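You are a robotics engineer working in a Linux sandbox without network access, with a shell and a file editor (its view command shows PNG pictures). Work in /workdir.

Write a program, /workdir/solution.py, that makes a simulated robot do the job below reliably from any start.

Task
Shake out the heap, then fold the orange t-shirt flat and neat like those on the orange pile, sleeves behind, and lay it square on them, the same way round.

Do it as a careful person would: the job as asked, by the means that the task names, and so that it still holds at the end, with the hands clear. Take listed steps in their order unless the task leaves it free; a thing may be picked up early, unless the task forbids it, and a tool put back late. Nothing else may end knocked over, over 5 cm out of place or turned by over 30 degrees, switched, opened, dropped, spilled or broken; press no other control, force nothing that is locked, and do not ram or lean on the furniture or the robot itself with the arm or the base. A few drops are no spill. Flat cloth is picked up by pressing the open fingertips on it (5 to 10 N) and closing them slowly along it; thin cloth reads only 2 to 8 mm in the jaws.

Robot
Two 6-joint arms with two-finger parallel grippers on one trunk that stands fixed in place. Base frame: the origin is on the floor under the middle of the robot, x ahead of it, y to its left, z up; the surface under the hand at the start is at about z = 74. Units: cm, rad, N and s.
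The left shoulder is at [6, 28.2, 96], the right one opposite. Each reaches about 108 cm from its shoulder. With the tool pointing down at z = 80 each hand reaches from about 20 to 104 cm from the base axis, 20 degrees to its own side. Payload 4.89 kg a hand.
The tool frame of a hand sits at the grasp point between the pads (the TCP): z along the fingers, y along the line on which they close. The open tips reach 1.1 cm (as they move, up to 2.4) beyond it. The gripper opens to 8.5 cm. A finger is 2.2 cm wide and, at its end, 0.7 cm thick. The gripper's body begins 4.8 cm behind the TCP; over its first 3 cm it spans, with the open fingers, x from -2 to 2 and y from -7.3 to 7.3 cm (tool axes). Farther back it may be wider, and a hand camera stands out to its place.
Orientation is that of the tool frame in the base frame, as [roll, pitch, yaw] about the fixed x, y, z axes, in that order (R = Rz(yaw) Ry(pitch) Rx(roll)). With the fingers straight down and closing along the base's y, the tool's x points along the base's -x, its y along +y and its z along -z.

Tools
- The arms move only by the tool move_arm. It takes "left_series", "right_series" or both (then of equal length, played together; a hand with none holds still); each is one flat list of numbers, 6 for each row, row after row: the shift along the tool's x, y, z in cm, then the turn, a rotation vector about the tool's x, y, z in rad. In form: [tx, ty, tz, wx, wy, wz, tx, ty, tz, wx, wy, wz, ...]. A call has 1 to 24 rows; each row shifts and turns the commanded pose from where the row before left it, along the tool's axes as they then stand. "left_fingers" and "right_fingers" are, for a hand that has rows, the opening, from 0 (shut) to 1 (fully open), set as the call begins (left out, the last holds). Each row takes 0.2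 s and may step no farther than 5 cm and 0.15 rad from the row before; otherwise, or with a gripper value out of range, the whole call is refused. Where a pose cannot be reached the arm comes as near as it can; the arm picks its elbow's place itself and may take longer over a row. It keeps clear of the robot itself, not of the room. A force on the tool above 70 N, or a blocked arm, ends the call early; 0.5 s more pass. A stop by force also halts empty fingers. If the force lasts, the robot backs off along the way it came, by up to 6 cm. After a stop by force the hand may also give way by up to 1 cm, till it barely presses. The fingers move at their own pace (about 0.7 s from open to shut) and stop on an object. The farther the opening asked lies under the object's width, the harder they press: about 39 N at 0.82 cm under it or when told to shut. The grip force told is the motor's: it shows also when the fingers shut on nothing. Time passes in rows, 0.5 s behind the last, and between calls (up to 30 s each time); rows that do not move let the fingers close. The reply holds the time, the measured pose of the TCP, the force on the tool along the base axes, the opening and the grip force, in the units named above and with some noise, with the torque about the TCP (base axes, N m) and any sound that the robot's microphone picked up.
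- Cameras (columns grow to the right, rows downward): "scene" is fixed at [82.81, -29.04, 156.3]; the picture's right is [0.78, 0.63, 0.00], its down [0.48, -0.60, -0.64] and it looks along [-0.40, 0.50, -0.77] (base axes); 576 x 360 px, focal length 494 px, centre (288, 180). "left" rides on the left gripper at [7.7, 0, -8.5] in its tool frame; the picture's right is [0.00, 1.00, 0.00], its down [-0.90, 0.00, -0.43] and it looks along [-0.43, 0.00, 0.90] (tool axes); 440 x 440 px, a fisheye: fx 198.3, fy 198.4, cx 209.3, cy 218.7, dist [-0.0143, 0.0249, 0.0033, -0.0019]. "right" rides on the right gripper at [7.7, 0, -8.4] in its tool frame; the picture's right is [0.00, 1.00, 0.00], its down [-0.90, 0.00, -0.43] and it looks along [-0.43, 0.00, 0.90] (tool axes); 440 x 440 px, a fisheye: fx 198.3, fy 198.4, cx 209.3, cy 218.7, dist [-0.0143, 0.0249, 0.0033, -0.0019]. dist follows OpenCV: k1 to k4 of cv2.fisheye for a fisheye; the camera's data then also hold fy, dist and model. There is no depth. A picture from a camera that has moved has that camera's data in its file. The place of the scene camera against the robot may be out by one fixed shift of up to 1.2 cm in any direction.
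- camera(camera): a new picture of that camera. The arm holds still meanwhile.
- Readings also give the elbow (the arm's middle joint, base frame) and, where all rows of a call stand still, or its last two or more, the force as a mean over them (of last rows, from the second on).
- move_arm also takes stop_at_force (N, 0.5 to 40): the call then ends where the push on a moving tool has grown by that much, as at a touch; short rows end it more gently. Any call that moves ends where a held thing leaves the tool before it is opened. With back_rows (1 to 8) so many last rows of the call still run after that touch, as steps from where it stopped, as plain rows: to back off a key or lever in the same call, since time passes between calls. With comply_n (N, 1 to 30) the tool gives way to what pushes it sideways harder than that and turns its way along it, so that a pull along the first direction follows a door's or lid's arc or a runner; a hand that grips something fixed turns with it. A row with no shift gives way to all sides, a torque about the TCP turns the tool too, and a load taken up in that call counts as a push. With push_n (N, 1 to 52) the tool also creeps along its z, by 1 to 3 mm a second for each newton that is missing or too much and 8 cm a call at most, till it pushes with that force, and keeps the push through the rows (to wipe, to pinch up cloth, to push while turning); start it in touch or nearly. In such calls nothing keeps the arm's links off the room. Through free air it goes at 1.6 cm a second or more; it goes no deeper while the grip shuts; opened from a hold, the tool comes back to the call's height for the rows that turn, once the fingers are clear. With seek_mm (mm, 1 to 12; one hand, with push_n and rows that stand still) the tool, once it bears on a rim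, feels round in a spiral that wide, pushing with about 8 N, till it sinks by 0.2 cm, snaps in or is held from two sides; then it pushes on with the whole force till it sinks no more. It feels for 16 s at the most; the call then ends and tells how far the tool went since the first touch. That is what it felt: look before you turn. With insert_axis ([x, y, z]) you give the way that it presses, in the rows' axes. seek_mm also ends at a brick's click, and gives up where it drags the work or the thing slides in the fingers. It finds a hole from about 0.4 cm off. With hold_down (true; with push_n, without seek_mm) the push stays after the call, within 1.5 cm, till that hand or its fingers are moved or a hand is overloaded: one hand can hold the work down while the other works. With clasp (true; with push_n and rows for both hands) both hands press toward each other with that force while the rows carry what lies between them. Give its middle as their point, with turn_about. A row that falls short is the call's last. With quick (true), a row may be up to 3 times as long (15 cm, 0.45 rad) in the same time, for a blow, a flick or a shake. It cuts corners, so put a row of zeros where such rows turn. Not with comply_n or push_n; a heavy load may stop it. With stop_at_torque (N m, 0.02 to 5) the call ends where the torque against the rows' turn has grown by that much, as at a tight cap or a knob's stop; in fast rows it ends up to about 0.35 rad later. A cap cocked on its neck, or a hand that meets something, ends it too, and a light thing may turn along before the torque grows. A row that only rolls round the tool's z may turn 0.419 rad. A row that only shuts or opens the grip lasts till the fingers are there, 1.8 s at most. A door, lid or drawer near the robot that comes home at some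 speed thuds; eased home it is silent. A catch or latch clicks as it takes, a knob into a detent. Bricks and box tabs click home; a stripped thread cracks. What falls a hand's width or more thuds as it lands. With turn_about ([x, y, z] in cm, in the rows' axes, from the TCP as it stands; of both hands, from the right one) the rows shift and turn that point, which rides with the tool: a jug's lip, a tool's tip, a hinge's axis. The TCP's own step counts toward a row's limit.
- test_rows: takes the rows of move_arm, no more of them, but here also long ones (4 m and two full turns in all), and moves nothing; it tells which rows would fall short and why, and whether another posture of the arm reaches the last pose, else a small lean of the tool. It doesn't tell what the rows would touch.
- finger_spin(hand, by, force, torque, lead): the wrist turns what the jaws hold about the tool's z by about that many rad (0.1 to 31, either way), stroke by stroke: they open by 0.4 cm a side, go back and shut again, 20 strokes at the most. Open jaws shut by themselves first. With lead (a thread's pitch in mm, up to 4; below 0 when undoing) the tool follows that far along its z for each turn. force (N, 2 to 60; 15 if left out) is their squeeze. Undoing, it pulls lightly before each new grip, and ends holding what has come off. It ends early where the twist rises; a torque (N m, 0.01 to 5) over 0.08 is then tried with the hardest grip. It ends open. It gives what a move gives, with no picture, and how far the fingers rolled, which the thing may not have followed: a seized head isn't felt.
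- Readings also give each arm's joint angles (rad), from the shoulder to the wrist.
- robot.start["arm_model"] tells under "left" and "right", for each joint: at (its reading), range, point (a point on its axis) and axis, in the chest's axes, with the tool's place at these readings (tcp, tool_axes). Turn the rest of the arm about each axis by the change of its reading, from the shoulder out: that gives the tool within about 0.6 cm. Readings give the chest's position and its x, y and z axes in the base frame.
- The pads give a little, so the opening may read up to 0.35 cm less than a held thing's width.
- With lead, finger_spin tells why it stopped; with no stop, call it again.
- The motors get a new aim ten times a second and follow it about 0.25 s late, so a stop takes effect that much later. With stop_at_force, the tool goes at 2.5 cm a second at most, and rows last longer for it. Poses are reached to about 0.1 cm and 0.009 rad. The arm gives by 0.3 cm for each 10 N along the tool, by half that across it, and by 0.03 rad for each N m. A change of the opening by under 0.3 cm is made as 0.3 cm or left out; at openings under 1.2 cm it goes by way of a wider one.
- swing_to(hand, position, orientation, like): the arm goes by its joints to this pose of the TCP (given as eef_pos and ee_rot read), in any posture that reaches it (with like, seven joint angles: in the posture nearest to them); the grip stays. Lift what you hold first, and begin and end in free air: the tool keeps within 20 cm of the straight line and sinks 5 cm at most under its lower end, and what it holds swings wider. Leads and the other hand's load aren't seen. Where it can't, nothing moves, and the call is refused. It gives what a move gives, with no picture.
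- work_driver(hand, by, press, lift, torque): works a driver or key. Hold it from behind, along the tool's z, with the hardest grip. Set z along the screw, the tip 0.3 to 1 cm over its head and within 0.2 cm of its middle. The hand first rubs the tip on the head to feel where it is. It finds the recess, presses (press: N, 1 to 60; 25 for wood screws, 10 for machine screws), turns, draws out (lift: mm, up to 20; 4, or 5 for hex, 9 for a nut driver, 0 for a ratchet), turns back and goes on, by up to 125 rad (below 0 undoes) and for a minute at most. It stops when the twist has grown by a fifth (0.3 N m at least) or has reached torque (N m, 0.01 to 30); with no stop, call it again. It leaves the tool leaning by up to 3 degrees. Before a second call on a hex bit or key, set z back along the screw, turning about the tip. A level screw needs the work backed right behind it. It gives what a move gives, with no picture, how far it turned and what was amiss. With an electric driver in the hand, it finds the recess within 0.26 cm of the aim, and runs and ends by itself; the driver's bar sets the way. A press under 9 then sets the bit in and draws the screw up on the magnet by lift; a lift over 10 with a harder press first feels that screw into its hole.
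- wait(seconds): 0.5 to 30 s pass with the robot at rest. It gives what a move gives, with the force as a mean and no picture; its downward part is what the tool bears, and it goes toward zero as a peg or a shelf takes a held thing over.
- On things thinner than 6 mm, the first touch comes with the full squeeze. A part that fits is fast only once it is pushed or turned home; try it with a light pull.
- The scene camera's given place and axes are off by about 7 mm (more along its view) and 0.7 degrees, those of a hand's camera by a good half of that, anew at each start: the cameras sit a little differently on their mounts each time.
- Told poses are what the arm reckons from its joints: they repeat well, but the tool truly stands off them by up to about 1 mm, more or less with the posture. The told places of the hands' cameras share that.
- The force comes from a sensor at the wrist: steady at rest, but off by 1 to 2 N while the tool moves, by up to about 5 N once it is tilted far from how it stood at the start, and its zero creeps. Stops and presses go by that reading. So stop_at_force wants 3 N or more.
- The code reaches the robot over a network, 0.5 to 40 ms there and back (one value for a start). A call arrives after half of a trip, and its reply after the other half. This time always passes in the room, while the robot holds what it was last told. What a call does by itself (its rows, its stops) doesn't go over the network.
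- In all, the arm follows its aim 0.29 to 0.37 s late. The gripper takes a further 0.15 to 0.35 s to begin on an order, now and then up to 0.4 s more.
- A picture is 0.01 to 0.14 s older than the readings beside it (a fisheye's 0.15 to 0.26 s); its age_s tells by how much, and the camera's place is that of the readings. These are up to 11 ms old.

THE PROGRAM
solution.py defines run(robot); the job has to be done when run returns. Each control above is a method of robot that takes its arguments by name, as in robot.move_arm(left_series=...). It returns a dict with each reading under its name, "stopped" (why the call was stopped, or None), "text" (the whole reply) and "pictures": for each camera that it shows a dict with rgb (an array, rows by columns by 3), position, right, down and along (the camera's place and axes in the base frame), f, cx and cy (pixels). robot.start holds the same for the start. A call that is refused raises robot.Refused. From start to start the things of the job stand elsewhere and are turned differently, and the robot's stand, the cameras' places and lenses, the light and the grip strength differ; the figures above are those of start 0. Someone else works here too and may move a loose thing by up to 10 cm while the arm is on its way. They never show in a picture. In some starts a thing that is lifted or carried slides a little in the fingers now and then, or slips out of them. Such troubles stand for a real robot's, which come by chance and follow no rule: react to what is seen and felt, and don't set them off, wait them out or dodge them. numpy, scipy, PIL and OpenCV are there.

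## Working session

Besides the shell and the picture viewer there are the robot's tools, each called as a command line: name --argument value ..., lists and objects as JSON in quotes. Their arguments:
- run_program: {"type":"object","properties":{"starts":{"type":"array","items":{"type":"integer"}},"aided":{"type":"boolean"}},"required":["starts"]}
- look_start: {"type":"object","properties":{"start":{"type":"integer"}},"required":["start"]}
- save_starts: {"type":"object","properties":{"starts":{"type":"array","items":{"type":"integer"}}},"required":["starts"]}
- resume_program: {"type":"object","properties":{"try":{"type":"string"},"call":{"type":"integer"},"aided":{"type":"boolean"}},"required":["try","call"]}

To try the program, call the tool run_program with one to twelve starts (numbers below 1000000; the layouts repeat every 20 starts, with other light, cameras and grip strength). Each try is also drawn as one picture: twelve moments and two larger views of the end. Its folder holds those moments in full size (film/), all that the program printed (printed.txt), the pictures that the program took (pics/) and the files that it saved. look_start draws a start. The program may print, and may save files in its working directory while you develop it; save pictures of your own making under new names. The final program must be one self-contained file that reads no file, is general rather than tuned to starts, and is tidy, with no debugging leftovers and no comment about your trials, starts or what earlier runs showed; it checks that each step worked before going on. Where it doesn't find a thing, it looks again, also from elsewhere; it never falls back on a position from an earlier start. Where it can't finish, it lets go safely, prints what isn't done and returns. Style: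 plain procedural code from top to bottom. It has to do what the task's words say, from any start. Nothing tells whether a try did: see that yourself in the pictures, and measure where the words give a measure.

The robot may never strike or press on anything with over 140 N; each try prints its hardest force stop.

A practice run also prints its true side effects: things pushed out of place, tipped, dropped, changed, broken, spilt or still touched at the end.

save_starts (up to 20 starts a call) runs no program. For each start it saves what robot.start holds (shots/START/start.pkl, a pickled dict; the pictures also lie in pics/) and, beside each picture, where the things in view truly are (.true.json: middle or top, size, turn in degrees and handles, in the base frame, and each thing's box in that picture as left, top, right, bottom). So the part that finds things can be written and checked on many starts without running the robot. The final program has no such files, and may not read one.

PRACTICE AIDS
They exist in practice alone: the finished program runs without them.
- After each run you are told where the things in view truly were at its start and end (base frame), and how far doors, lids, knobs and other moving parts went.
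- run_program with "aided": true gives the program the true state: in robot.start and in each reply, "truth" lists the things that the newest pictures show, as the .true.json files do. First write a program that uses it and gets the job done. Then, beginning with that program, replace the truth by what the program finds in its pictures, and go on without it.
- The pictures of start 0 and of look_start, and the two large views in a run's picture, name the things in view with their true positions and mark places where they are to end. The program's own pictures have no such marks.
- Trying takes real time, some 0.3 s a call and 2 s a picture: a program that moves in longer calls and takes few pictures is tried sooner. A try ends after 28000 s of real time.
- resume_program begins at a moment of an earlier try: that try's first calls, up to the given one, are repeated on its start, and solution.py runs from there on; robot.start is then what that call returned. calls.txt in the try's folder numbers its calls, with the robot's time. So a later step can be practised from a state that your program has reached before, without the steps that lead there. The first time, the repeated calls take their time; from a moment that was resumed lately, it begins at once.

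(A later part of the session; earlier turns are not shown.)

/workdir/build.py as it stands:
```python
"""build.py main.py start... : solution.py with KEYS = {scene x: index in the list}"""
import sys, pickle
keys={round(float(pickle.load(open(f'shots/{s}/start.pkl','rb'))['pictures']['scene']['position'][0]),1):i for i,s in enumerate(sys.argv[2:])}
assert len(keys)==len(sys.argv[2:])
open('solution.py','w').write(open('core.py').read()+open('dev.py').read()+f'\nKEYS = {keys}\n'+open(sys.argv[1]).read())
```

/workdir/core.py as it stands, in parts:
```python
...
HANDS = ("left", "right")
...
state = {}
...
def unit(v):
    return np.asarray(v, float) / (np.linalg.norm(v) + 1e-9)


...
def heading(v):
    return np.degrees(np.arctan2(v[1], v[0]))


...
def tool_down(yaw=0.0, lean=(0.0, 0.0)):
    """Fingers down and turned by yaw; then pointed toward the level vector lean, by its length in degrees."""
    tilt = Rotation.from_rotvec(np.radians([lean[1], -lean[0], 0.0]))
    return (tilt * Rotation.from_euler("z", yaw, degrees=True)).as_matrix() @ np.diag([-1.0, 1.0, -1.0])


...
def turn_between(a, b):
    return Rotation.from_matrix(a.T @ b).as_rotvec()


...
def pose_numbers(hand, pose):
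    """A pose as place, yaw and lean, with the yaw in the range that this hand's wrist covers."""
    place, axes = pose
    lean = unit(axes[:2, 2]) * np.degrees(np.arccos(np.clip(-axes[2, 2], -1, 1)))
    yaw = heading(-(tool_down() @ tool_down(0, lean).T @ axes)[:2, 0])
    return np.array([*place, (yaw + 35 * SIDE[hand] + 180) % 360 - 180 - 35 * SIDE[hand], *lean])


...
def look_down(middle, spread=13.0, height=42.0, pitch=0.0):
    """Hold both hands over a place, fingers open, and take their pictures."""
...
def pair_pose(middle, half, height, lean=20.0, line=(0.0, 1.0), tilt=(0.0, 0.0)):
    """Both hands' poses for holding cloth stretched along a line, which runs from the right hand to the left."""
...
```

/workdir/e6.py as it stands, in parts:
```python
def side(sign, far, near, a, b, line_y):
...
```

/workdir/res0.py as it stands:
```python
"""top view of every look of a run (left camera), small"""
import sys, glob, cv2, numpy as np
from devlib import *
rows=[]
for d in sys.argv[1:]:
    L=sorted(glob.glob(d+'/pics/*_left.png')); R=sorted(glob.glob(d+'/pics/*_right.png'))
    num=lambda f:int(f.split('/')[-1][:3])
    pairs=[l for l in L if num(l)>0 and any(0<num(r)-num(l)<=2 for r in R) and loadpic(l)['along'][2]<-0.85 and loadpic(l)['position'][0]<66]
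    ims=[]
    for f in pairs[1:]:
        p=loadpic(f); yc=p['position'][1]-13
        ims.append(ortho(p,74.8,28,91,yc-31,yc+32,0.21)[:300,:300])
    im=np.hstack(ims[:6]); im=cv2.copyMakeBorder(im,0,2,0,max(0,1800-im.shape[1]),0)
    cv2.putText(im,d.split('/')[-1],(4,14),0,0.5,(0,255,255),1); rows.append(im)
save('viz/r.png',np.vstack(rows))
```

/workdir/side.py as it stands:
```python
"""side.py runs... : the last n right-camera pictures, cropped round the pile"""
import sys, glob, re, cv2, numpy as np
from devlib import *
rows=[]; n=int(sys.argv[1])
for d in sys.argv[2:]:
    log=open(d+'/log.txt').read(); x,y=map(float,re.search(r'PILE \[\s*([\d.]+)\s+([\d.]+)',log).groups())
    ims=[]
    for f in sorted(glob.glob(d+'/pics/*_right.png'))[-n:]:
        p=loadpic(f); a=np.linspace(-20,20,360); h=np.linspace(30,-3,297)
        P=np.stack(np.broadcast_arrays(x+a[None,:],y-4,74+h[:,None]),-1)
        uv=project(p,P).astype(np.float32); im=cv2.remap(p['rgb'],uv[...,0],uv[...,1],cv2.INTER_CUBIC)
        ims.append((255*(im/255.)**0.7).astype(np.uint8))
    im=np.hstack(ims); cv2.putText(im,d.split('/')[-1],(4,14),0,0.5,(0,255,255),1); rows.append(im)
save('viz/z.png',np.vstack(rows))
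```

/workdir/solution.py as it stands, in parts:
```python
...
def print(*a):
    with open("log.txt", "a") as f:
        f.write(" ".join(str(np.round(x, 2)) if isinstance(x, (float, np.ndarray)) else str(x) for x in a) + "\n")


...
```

View /workdir/viz/z.png

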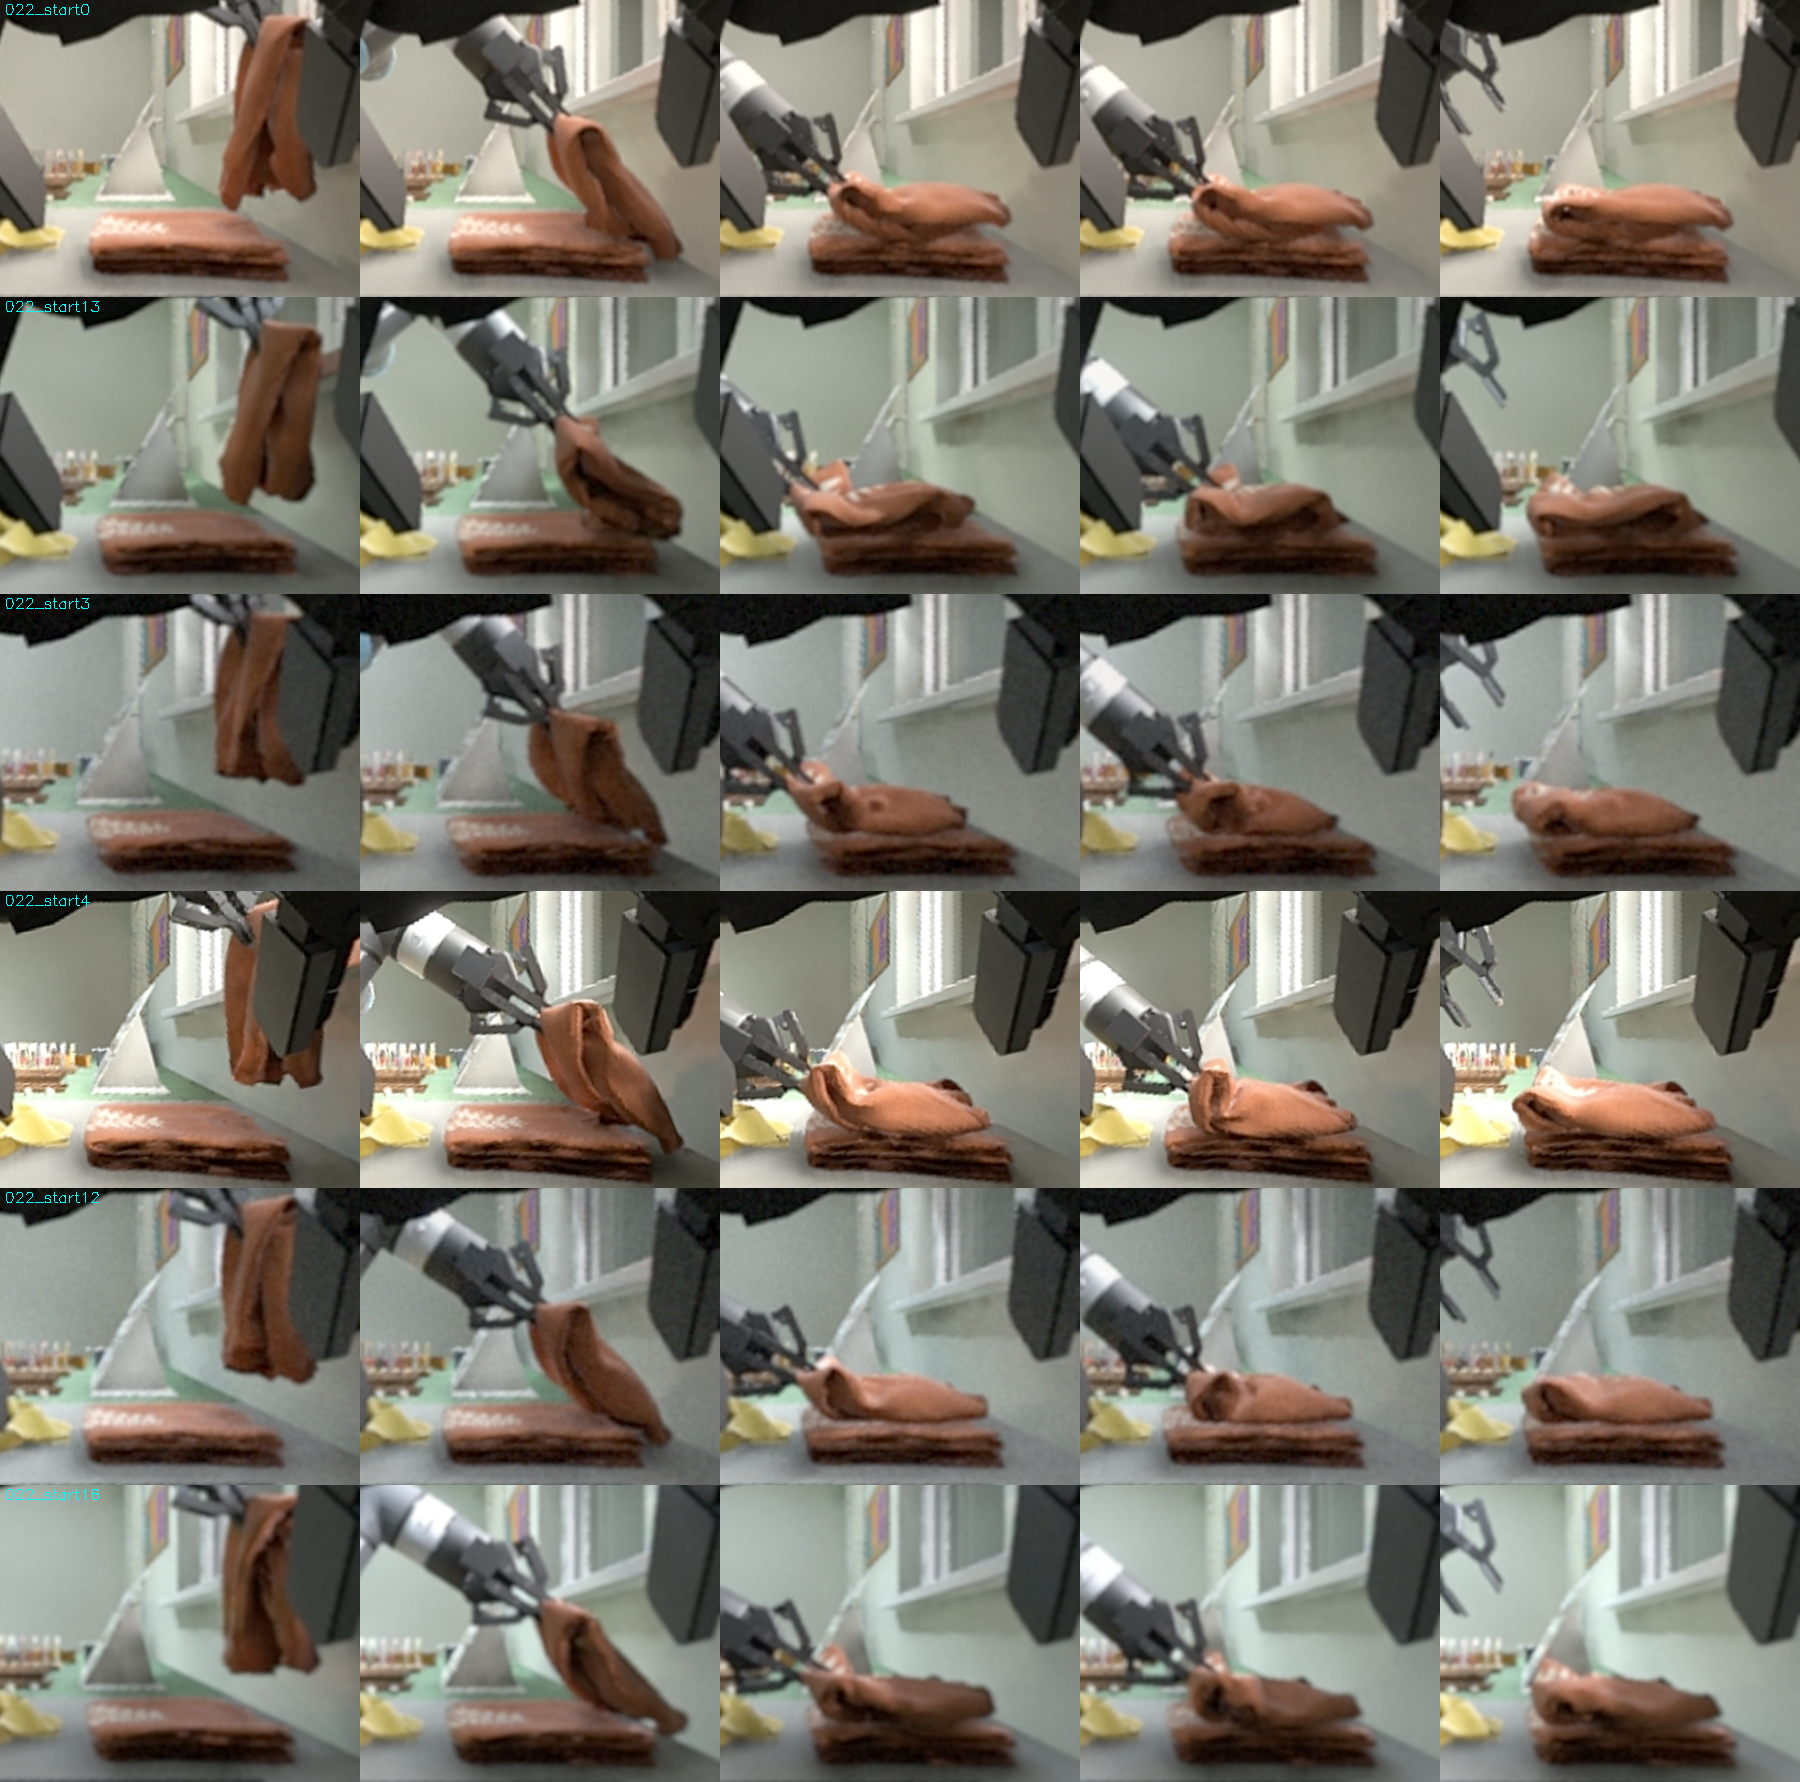

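```bash
cd /workdir
grep MISSED runs/022_start5/log.txt | head -3 | tr '|' '\n' | grep -v -E "wrist_force|torque|finger|grasp|chest|time" | cut -c1-500 | head -24; cat mock.py; grep -E "LOOK|HEM|SETB|down|GRIPS" runs/022_start12/log.txt | cut -c1-150
```

```text
 left_eef_pos: [76.82, 16.82, 89.56] 
 left_ee_rot: [3.136, -0.283, 3.14] 
 left_joint angles: [0.15, 0.869, 0.0, 0.902, 1.491, 1.534, 0.143] 
 left_elbow: [37.99, 36.4, 123.4] 
 left hand out of reach, approached as far as the arm can: row 5 (row 5: the arm would meet the other arm; short by 1.7 cm and 0.017 rad) 
 right_eef_pos: [51.64, 15.8, 89.55] 
 right_ee_rot: [3.14, 0.328, 3.134] 
 right_joint angles: [0.796, 0.62, 0.0, 1.501, 2.354, 1.805, 0.775] 
 right_elbow: [22.82, -23.91, 130.59] 
 right hand out of reach, approached as far as the arm can: row 5 (row 5: the arm would meet the other arm; short by 2.1 cm and 0.017 rad) 
 left joints allow a turn about the tool's z of: [3.142, -2.793] 
 right joints allow a turn about the tool's z of: [2.269, -3.665] 
 left_eef_pos: [76.82, 16.82, 89.56] 
 left_ee_rot: [3.136, -0.283, 3.14] 
 left_joint angles: [0.15, 0.869, 0.0, 0.902, 1.491, 1.534, 0.143] 
 left_elbow: [37.99, 36.4, 123.4] 
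 left hand out of reach, approached as far as the arm can: row 5 (row 5: the arm would meet the other arm; short by 1.7 cm and 0.017 rad) 
 right_eef_pos: [51.64, 15.8, 89.55] 
 right_ee_rot: [3.14, 0.328, 3.134] 
 right_joint angles: [0.796, 0.62, 0.0, 1.501, 2.354, 1.805, 0.775] 
 right_elbow: [22.82, -23.91, 130.59] 
 right hand out of reach, approached as far as the arm can: row 5 (row 5: the arm would meet the other arm; short by 2.1 cm and 0.017 rad) 
 left joints allow a turn about the tool's z of: [3.142, -2.793] 
 right joints allow a turn about the tool's z of: [2.269, -3.665] 
"""Dry run: integrates rows, checks reach, replays given pictures."""
import numpy as np, pickle, itertools
from scipy.spatial.transform import Rotation as Rot
import kin
from devlib import loadpic
class Mock:
    class Refused(Exception): pass
    def __init__(s, pics, taut=20, start=0, check=True):
        s.start=pickle.load(open(f'shots/{start}/start.pkl','rb')); s.t=0; s.taut=taut; s.check=check
        s.pose={h:(np.array(s.start[h+'_eef_pos'],float),Rot.from_euler('xyz',s.start[h+'_ee_rot']).as_matrix()) for h in ('left','right')}
        s.q={h:None for h in s.pose}; s.gap={h:8.5 for h in s.pose}
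        s.pics={h:[p for p in pics if h in p] for h in ('left','right','scene')}; s.n=0
    def reply(s):
        r={'time':s.t,'stopped':None,'text':''}
        d=np.linalg.norm(s.pose['left'][0]-s.pose['right'][0])/2
        for h,(p,R) in s.pose.items():
            r[h+'_eef_pos']=p.round(2).tolist(); r[h+'_ee_rot']=Rot.from_matrix(R).as_euler('xyz').tolist()
            r[h+'_wrist_force']=[0,(1 if h=='right' else -1)*max(0,d-s.taut)*2.5,0]; r[h+'_finger_gap']=max(s.gap[h],0.4)
        return r
    def wait(s,seconds): s.t+=seconds; return s.reply()
    def camera(s,camera):
        l=s.pics[camera]; f=l.pop(0) if len(l)>1 else l[0]
        return {'pictures':{camera:loadpic(f)}}
    def move_arm(s,quick=False,**k):
        s.n+=1; n=0; tr={}
        for h in s.pose:
            if h+'_series' not in k: continue
            rows=np.reshape(k[h+'_series'],(-1,6)); n=len(rows); assert n<=24
            p,R=s.pose[h]; bad=[]; tr[h]=[]
            for i,r in enumerate(rows):
                assert np.linalg.norm(r[:3])<=(15 if quick else 5) and np.linalg.norm(r[3:])<=(0.45 if quick else 0.15),(h,i,r)
                p=p+R@r[:3]; R=R@Rot.from_rotvec(r[3:]).as_matrix(); tr[h].append((p,R))
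                if s.check:
                    q,e=kin.ik(h,p,R,s.q[h]); s.q[h]=q
                    if e>0.05: bad.append((i,p.round(0).tolist(),round(e,1)))
            if bad: print('UNREACHABLE call',s.n,h,bad[:2],len(bad))
            s.pose[h]=(p,R)
            if h+'_fingers' in k: assert 0<=k[h+'_fingers']<=1; s.gap[h]=8.5*k[h+'_fingers']
        for i in range(n):
            c=[(tr[h][i] if h in tr else s.pose[h]) for h in s.pose]
            pts=[np.array([p+R@o for o in ((0,0,0),(0,5,-6),(0,-5,-6),(8,0,-9),(0,0,-12),(0,0,-20))]) for p,R in c]
            d=np.linalg.norm(pts[0][:,None]-pts[1][None],axis=-1).min()
            if d<9: print('CLOSE call',s.n,i,n,round(d,1),c[0][0].round(),c[1][0].round(),np.unravel_index(np.linalg.norm(pts[0][:,None]-pts[1][None],axis=-1).argmin(),(6,6))); break
        s.t+=0.2*n+0.5+(1 if 'push_n' in k else 0)
        return s.reply()
LOOK area 282 []
GRIPS [69.  -0.5] [51.5  13.25]
  down t=9.7 l [52.26, 13.08, 76.94] F[-0.2, 0.0, 2.5] gap 4.28 r [68.28, -0.13, 76.84] F[-0.9, -0.8, -0.2] gap 4.17
SETBACK a move ended early (stopped in row 1 (left hand): the held thing left the tool; the commanded pose is now the measured one)
LOOK area 284 [3.09, 3.27, 3.86]
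GRIPS [50.75 17.  ] [ 50.75 -17.  ]
  down t=34.3 l [50.6, 15.75, 76.73] F[-0.1, -0.6, 1.6] gap 4.23 r [50.73, -15.86, 77.45] F[3.4, 1.2, 16.5] gap 4.48
LOOK area 867 [0.61, 1.8, 3.34]
HEM [54.12 14.5 ] [ 1.   -0.01] True 14.22
  down t=56.8 l [56.43, 28.65, 76.7] F[0.0, -1.2, 5.4] gap 4.23 r [56.09, 0.59, 76.7] F[-0.9, 0.0, 7.0] gap 4.23
LOOK area 1326 [0.41, 2.02, 2.18]
HEM [36.62 13.  ] [1.   0.01] True 1.01
  down t=85.5 l [37.37, 21.31, 76.66] F[0.5, -0.2, 2.5] gap 4.23 r [73.21, 22.56, 76.78] F[0.9, 0.8, 4.1] gap 4.23
  down t=114.4 l [61.81, 33.07, 76.69] F[-0.5, -1.0, 9.6] gap 3.64 r [70.63, 3.57, 76.7] F[-0.4, -0.5, 3.8] gap 3.64
  down t=130.1 l [55.61, 31.87, 76.91] F[-1.4, -0.7, 6.5] gap 3.64 r [42.27, 32.01, 76.87] F[-0.3, 1.3, 5.6] gap 3.64
  down t=160.6 l [49.17, 14.61, 78.06] F[0.7, 0.6, 2.8] gap 6.52 r [78.18, -11.88, 95.62] F[-0.7, -1.0, 0.1] gap 8.51
```

```bash
cd /workdir && grep -hE "fit hem|fold fit|  width" runs/02[12]_start*/log.txt | cut -c1-140; cat > m6.py <<'E'


def job(robot):
    look_down(np.array([56.0, 5.0]))
    for name, (l, r) in (("bad", ((77.5, 17.1), (50.9, 17.2))), ("good", ((50.9, 17.2), (77.5, 17.1))), ("bad2", ((80, 26), (49, 27))), ("bad3", ((49, 27), (82, 26)))):
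        l, r = np.array(l, float), np.array(r, float)
        middle, line, half = (l + r) / 2, unit(l - r), np.linalg.norm(l - r) / 2
        state["grip_yaw"] = {hand: yaw + 180 * (np.cos(np.radians(heading(line) + yaw)) < -0.6) for hand, yaw in {"left": 180, "right": 0}.items()}
        poses = pair_pose(middle, half, 0.4, 8, line)
        call = {}
        for hand in HANDS:
            place, axes = state["aim"][hand]
            rows = []
            a, b = pose_numbers(hand, state["aim"][hand]), pose_numbers(hand, (poses[hand][0] + (0, 0, 12), poses[hand][1]))
            for next_place, next_axes in [(row[:3], tool_down(row[3], row[4:])) for row in np.linspace(a, b, 5)[1:]] + [poses[hand]]:
                rows += [*(axes.T @ (next_place - place)), *turn_between(axes, next_axes)]
                place, axes = next_place, next_axes
            call[f"{hand}_series"] = [float(v) for v in rows]
        out = robot.test_rows(**call)
        print(name, {k: v for k, v in out.items()})
E
python3 build.py m6.py 0
```

```text
  fit hem [32.49  7.87  0.   16.06] neck shift [ 0.81 -0.88] misfit 0.15
  fold fit [ 3.922e+01  2.863e+01 -1.000e-02] misfit 0.09 neck [1.19 9.57] misfit 0.29
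  width 19.14 hem [ 1.8 23.8] tip [32.16 32.25] sleeve [31.75 30.71]
  fit hem [78.79  8.98  3.13 15.78] neck shift [ 0.84 -0.1 ] misfit 0.29
  fold fit [3.960e+01 2.935e+01 2.000e-02] misfit 0.27 neck [0.74 8.81] misfit 0.37
  width 18.6 hem [ 1.8  22.82] tip [32.68 33.33] sleeve [32.43 31.66]
  fit hem [ 3.481e+01  1.336e+01 -2.000e-02  1.609e+01] neck shift [1.71 0.11] misfit 0.20
  fold fit [ 3.854e+01  3.324e+01 -2.000e-02] misfit 0.10 neck [ 1.05 10.92] misfit 0.38
  width 19.8 hem [ 1.8 24.5] tip [32.19 32.26] sleeve [31.69 30.83]
  fit hem [82.15 13.01  3.1  16.3 ] neck shift [0.33 0.14] misfit 0.17
  fold fit [3.923e+01 3.287e+01 3.000e-02] misfit 0.12 neck [0.71 8.53] misfit 0.40
  width 18.6 hem [ 1.8  23.98] tip [32.93 34.27] sleeve [32.68 32.55]
  fit hem [80.85  4.42  3.05 16.01] neck shift [-1.27  0.42] misfit 0.32
  fold fit [39.32 23.9   0.04] misfit 0.25 neck [0.78 9.82] misfit 0.42
  width 19.63 hem [ 1.8  23.38] tip [32.45 34.76] sleeve [32.13 33.14]
  fit hem [76.34  8.85 -3.13 15.65] neck shift [-1.05 -0.98] misfit 0.20
  fold fit [3.909e+01 2.707e+01 3.000e-02] misfit 0.32 neck [-1.71  9.17] misfit 0.48
  width 18.6 hem [ 1.8  21.35] tip [30.39 33.21] sleeve [30.13 31.58]
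  fit hem [ 3.217e+01  8.220e+00 -2.000e-02  1.595e+01] neck shift [0.19 0.21] misfit 0.18
  fold fit [38.92 29.27 -0.  ] misfit 0.13 neck [0.97 8.7 ] misfit 0.20
  width 16.0 17.8 hem [ 1.8 22.1] tip [30.62 30.98] sleeve [30.23 29.45]
  fit hem [3.605e+01 1.260e+01 2.000e-02 1.597e+01] neck shift [-0.71 -0.64] misfit 0.14
  fold fit [39.76 34.72 -0.  ] misfit 0.15 neck [0.51 8.98] misfit 0.25
  width 16.0 17.95 hem [ 1.8  22.25] tip [31.39 32.57] sleeve [30.99 30.95]
  fit hem [80.55  8.16  3.1  15.98] neck shift [ 1.07 -0.85] misfit 0.25
  fold fit [3.802e+01 2.922e+01 2.000e-02] misfit 0.10 neck [ 1.14 10.14] misfit 0.35
  width 17.0 19.0 hem [ 1.8  23.21] tip [31.06 33.22] sleeve [30.86 31.58]
  fit hem [ 3.377e+01  1.352e+01 -2.000e-02  1.613e+01] neck shift [0.69 0.08] misfit 0.18
  fold fit [38.14 33.81 -0.  ] misfit 0.08 neck [1.6  9.24] misfit 0.26
  width 17.0 18.48 hem [ 1.8  23.43] tip [32.3  29.62] sleeve [31.61 28.38]
  fit hem [81.24 13.45  3.14 16.31] neck shift [-2.12  0.38] misfit 0.24
  fold fit [3.888e+01 3.509e+01 1.000e-02] misfit 0.12 neck [0.97 9.31] misfit 0.25
  width 17.0 18.61 hem [ 1.8  23.57] tip [33.16 33.3 ] sleeve [32.72 31.67]
  fit hem [82.56  5.09 -3.05 16.51] neck shift [ 0.04 -2.05] misfit 0.20
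  fold fit [ 3.898e+01  2.557e+01 -1.000e-02] misfit 0.15 neck [1.02 9.42] misfit 0.24
  width 16.24 18.85 hem [ 1.8  22.82] tip [33.   33.59] sleeve [32.29 32.14]
```

run_program --starts '[5]'

```text
start 5: the program ran to its end; ended at 3 s after 8 calls; force stops 0; side effects: none; picture: runs/023_start5/film.png
truly, at the start (base frame, cm): orange t-shirt middle [54.1, -9.5, 77.6], its own corners (two of the hem, then the upper outer ends) [[60.3, -9.2, 74.4], [54.5, -9.8, 74.3], [50.8, -0.2, 74.3], [58.5, -16.5, 74.3]], the middle of its top edge [45.8, -8.1, 74.2], 19% lying open; yellow napkin middle [57.4, 35.8, 76.1], its own corners [[53.3, 41.2, 74.0], [49.5, 29.9, 75.0], [55.0, 28.0, 74.1], [69.3, 46.1, 74.1]], 26% lying open; clamp board middle [58.5, -43.5, 76.9], turned -90.0 degrees; folded orange t-shirt middle [84.0, 36.2, 77.1], turned -81.0 degrees; blue clamp bar middle [74.7, -43.5, 74.7], turned -90.0 degrees; folded orange t-shirt middle [85.1, 37.3, 75.0], turned -83.0 degrees
truly, at the end (base frame, cm): orange t-shirt middle [54.1, -9.5, 77.6], its own corners (two of the hem, then the upper outer ends) [[60.3, -9.2, 74.4], [54.5, -9.8, 74.3], [50.8, -0.2, 74.3], [58.5, -16.5, 74.3]], the middle of its top edge [45.8, -8.1, 74.2], 19% lying open; yellow napkin middle [57.4, 35.8, 76.1], its own corners [[53.3, 41.2, 74.0], [49.5, 29.9, 75.0], [55.0, 28.0, 74.1], [69.3, 46.1, 74.1]], 26% lying open
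```

```bash
cd /workdir && cut -c1-1100 runs/023_start5/log.txt
```

```text
bad {'stopped': None, 'text': 'every row is in reach', 'every row is in reach': '', 'pictures': {}}
good {'stopped': None, 'text': 'every row is in reach', 'every row is in reach': '', 'pictures': {}}
bad2 {'stopped': None, 'text': 'every row is in reach', 'every row is in reach': '', 'pictures': {}}
bad3 {'stopped': None, 'text': 'right hand would fall short: row 4, 5 (row 4: joint 3 at its end (1 is at the shoulder); short by 7.3 cm and 0.052 rad; no clear posture reaches the last pose from here)', 'right hand would fall short': 'row 4, 5 (row 4: joint 3 at its end (1 is at the shoulder); short by 7.3 cm and 0.052 rad; no clear posture reaches the last pose from here)', 'pictures': {}}
```

```bash
cd /workdir && ls && wc -l core.py dev.py m3.py build.py
```

```text
base.py
build.py
col.py
core.py
core_v1.py
dev.py
devlib.py
e1.py
e2.py
e3.py
e4.py
e5.py
e6.py
e7.py
kin.py
m1.py
m2.py
m3.py
m4.py
m5.py
m6.py
mock.py
ov.py
pics
res.py
res0.py
runs
sheet.py
shots
side.py
solution.py
start0
t1.py
t2.py
t3.py
t4.py
t5.py
t6.py
viz
zoom.py
  739 core.py
   29 dev.py
   57 m3.py
    5 build.py
  830 total
```

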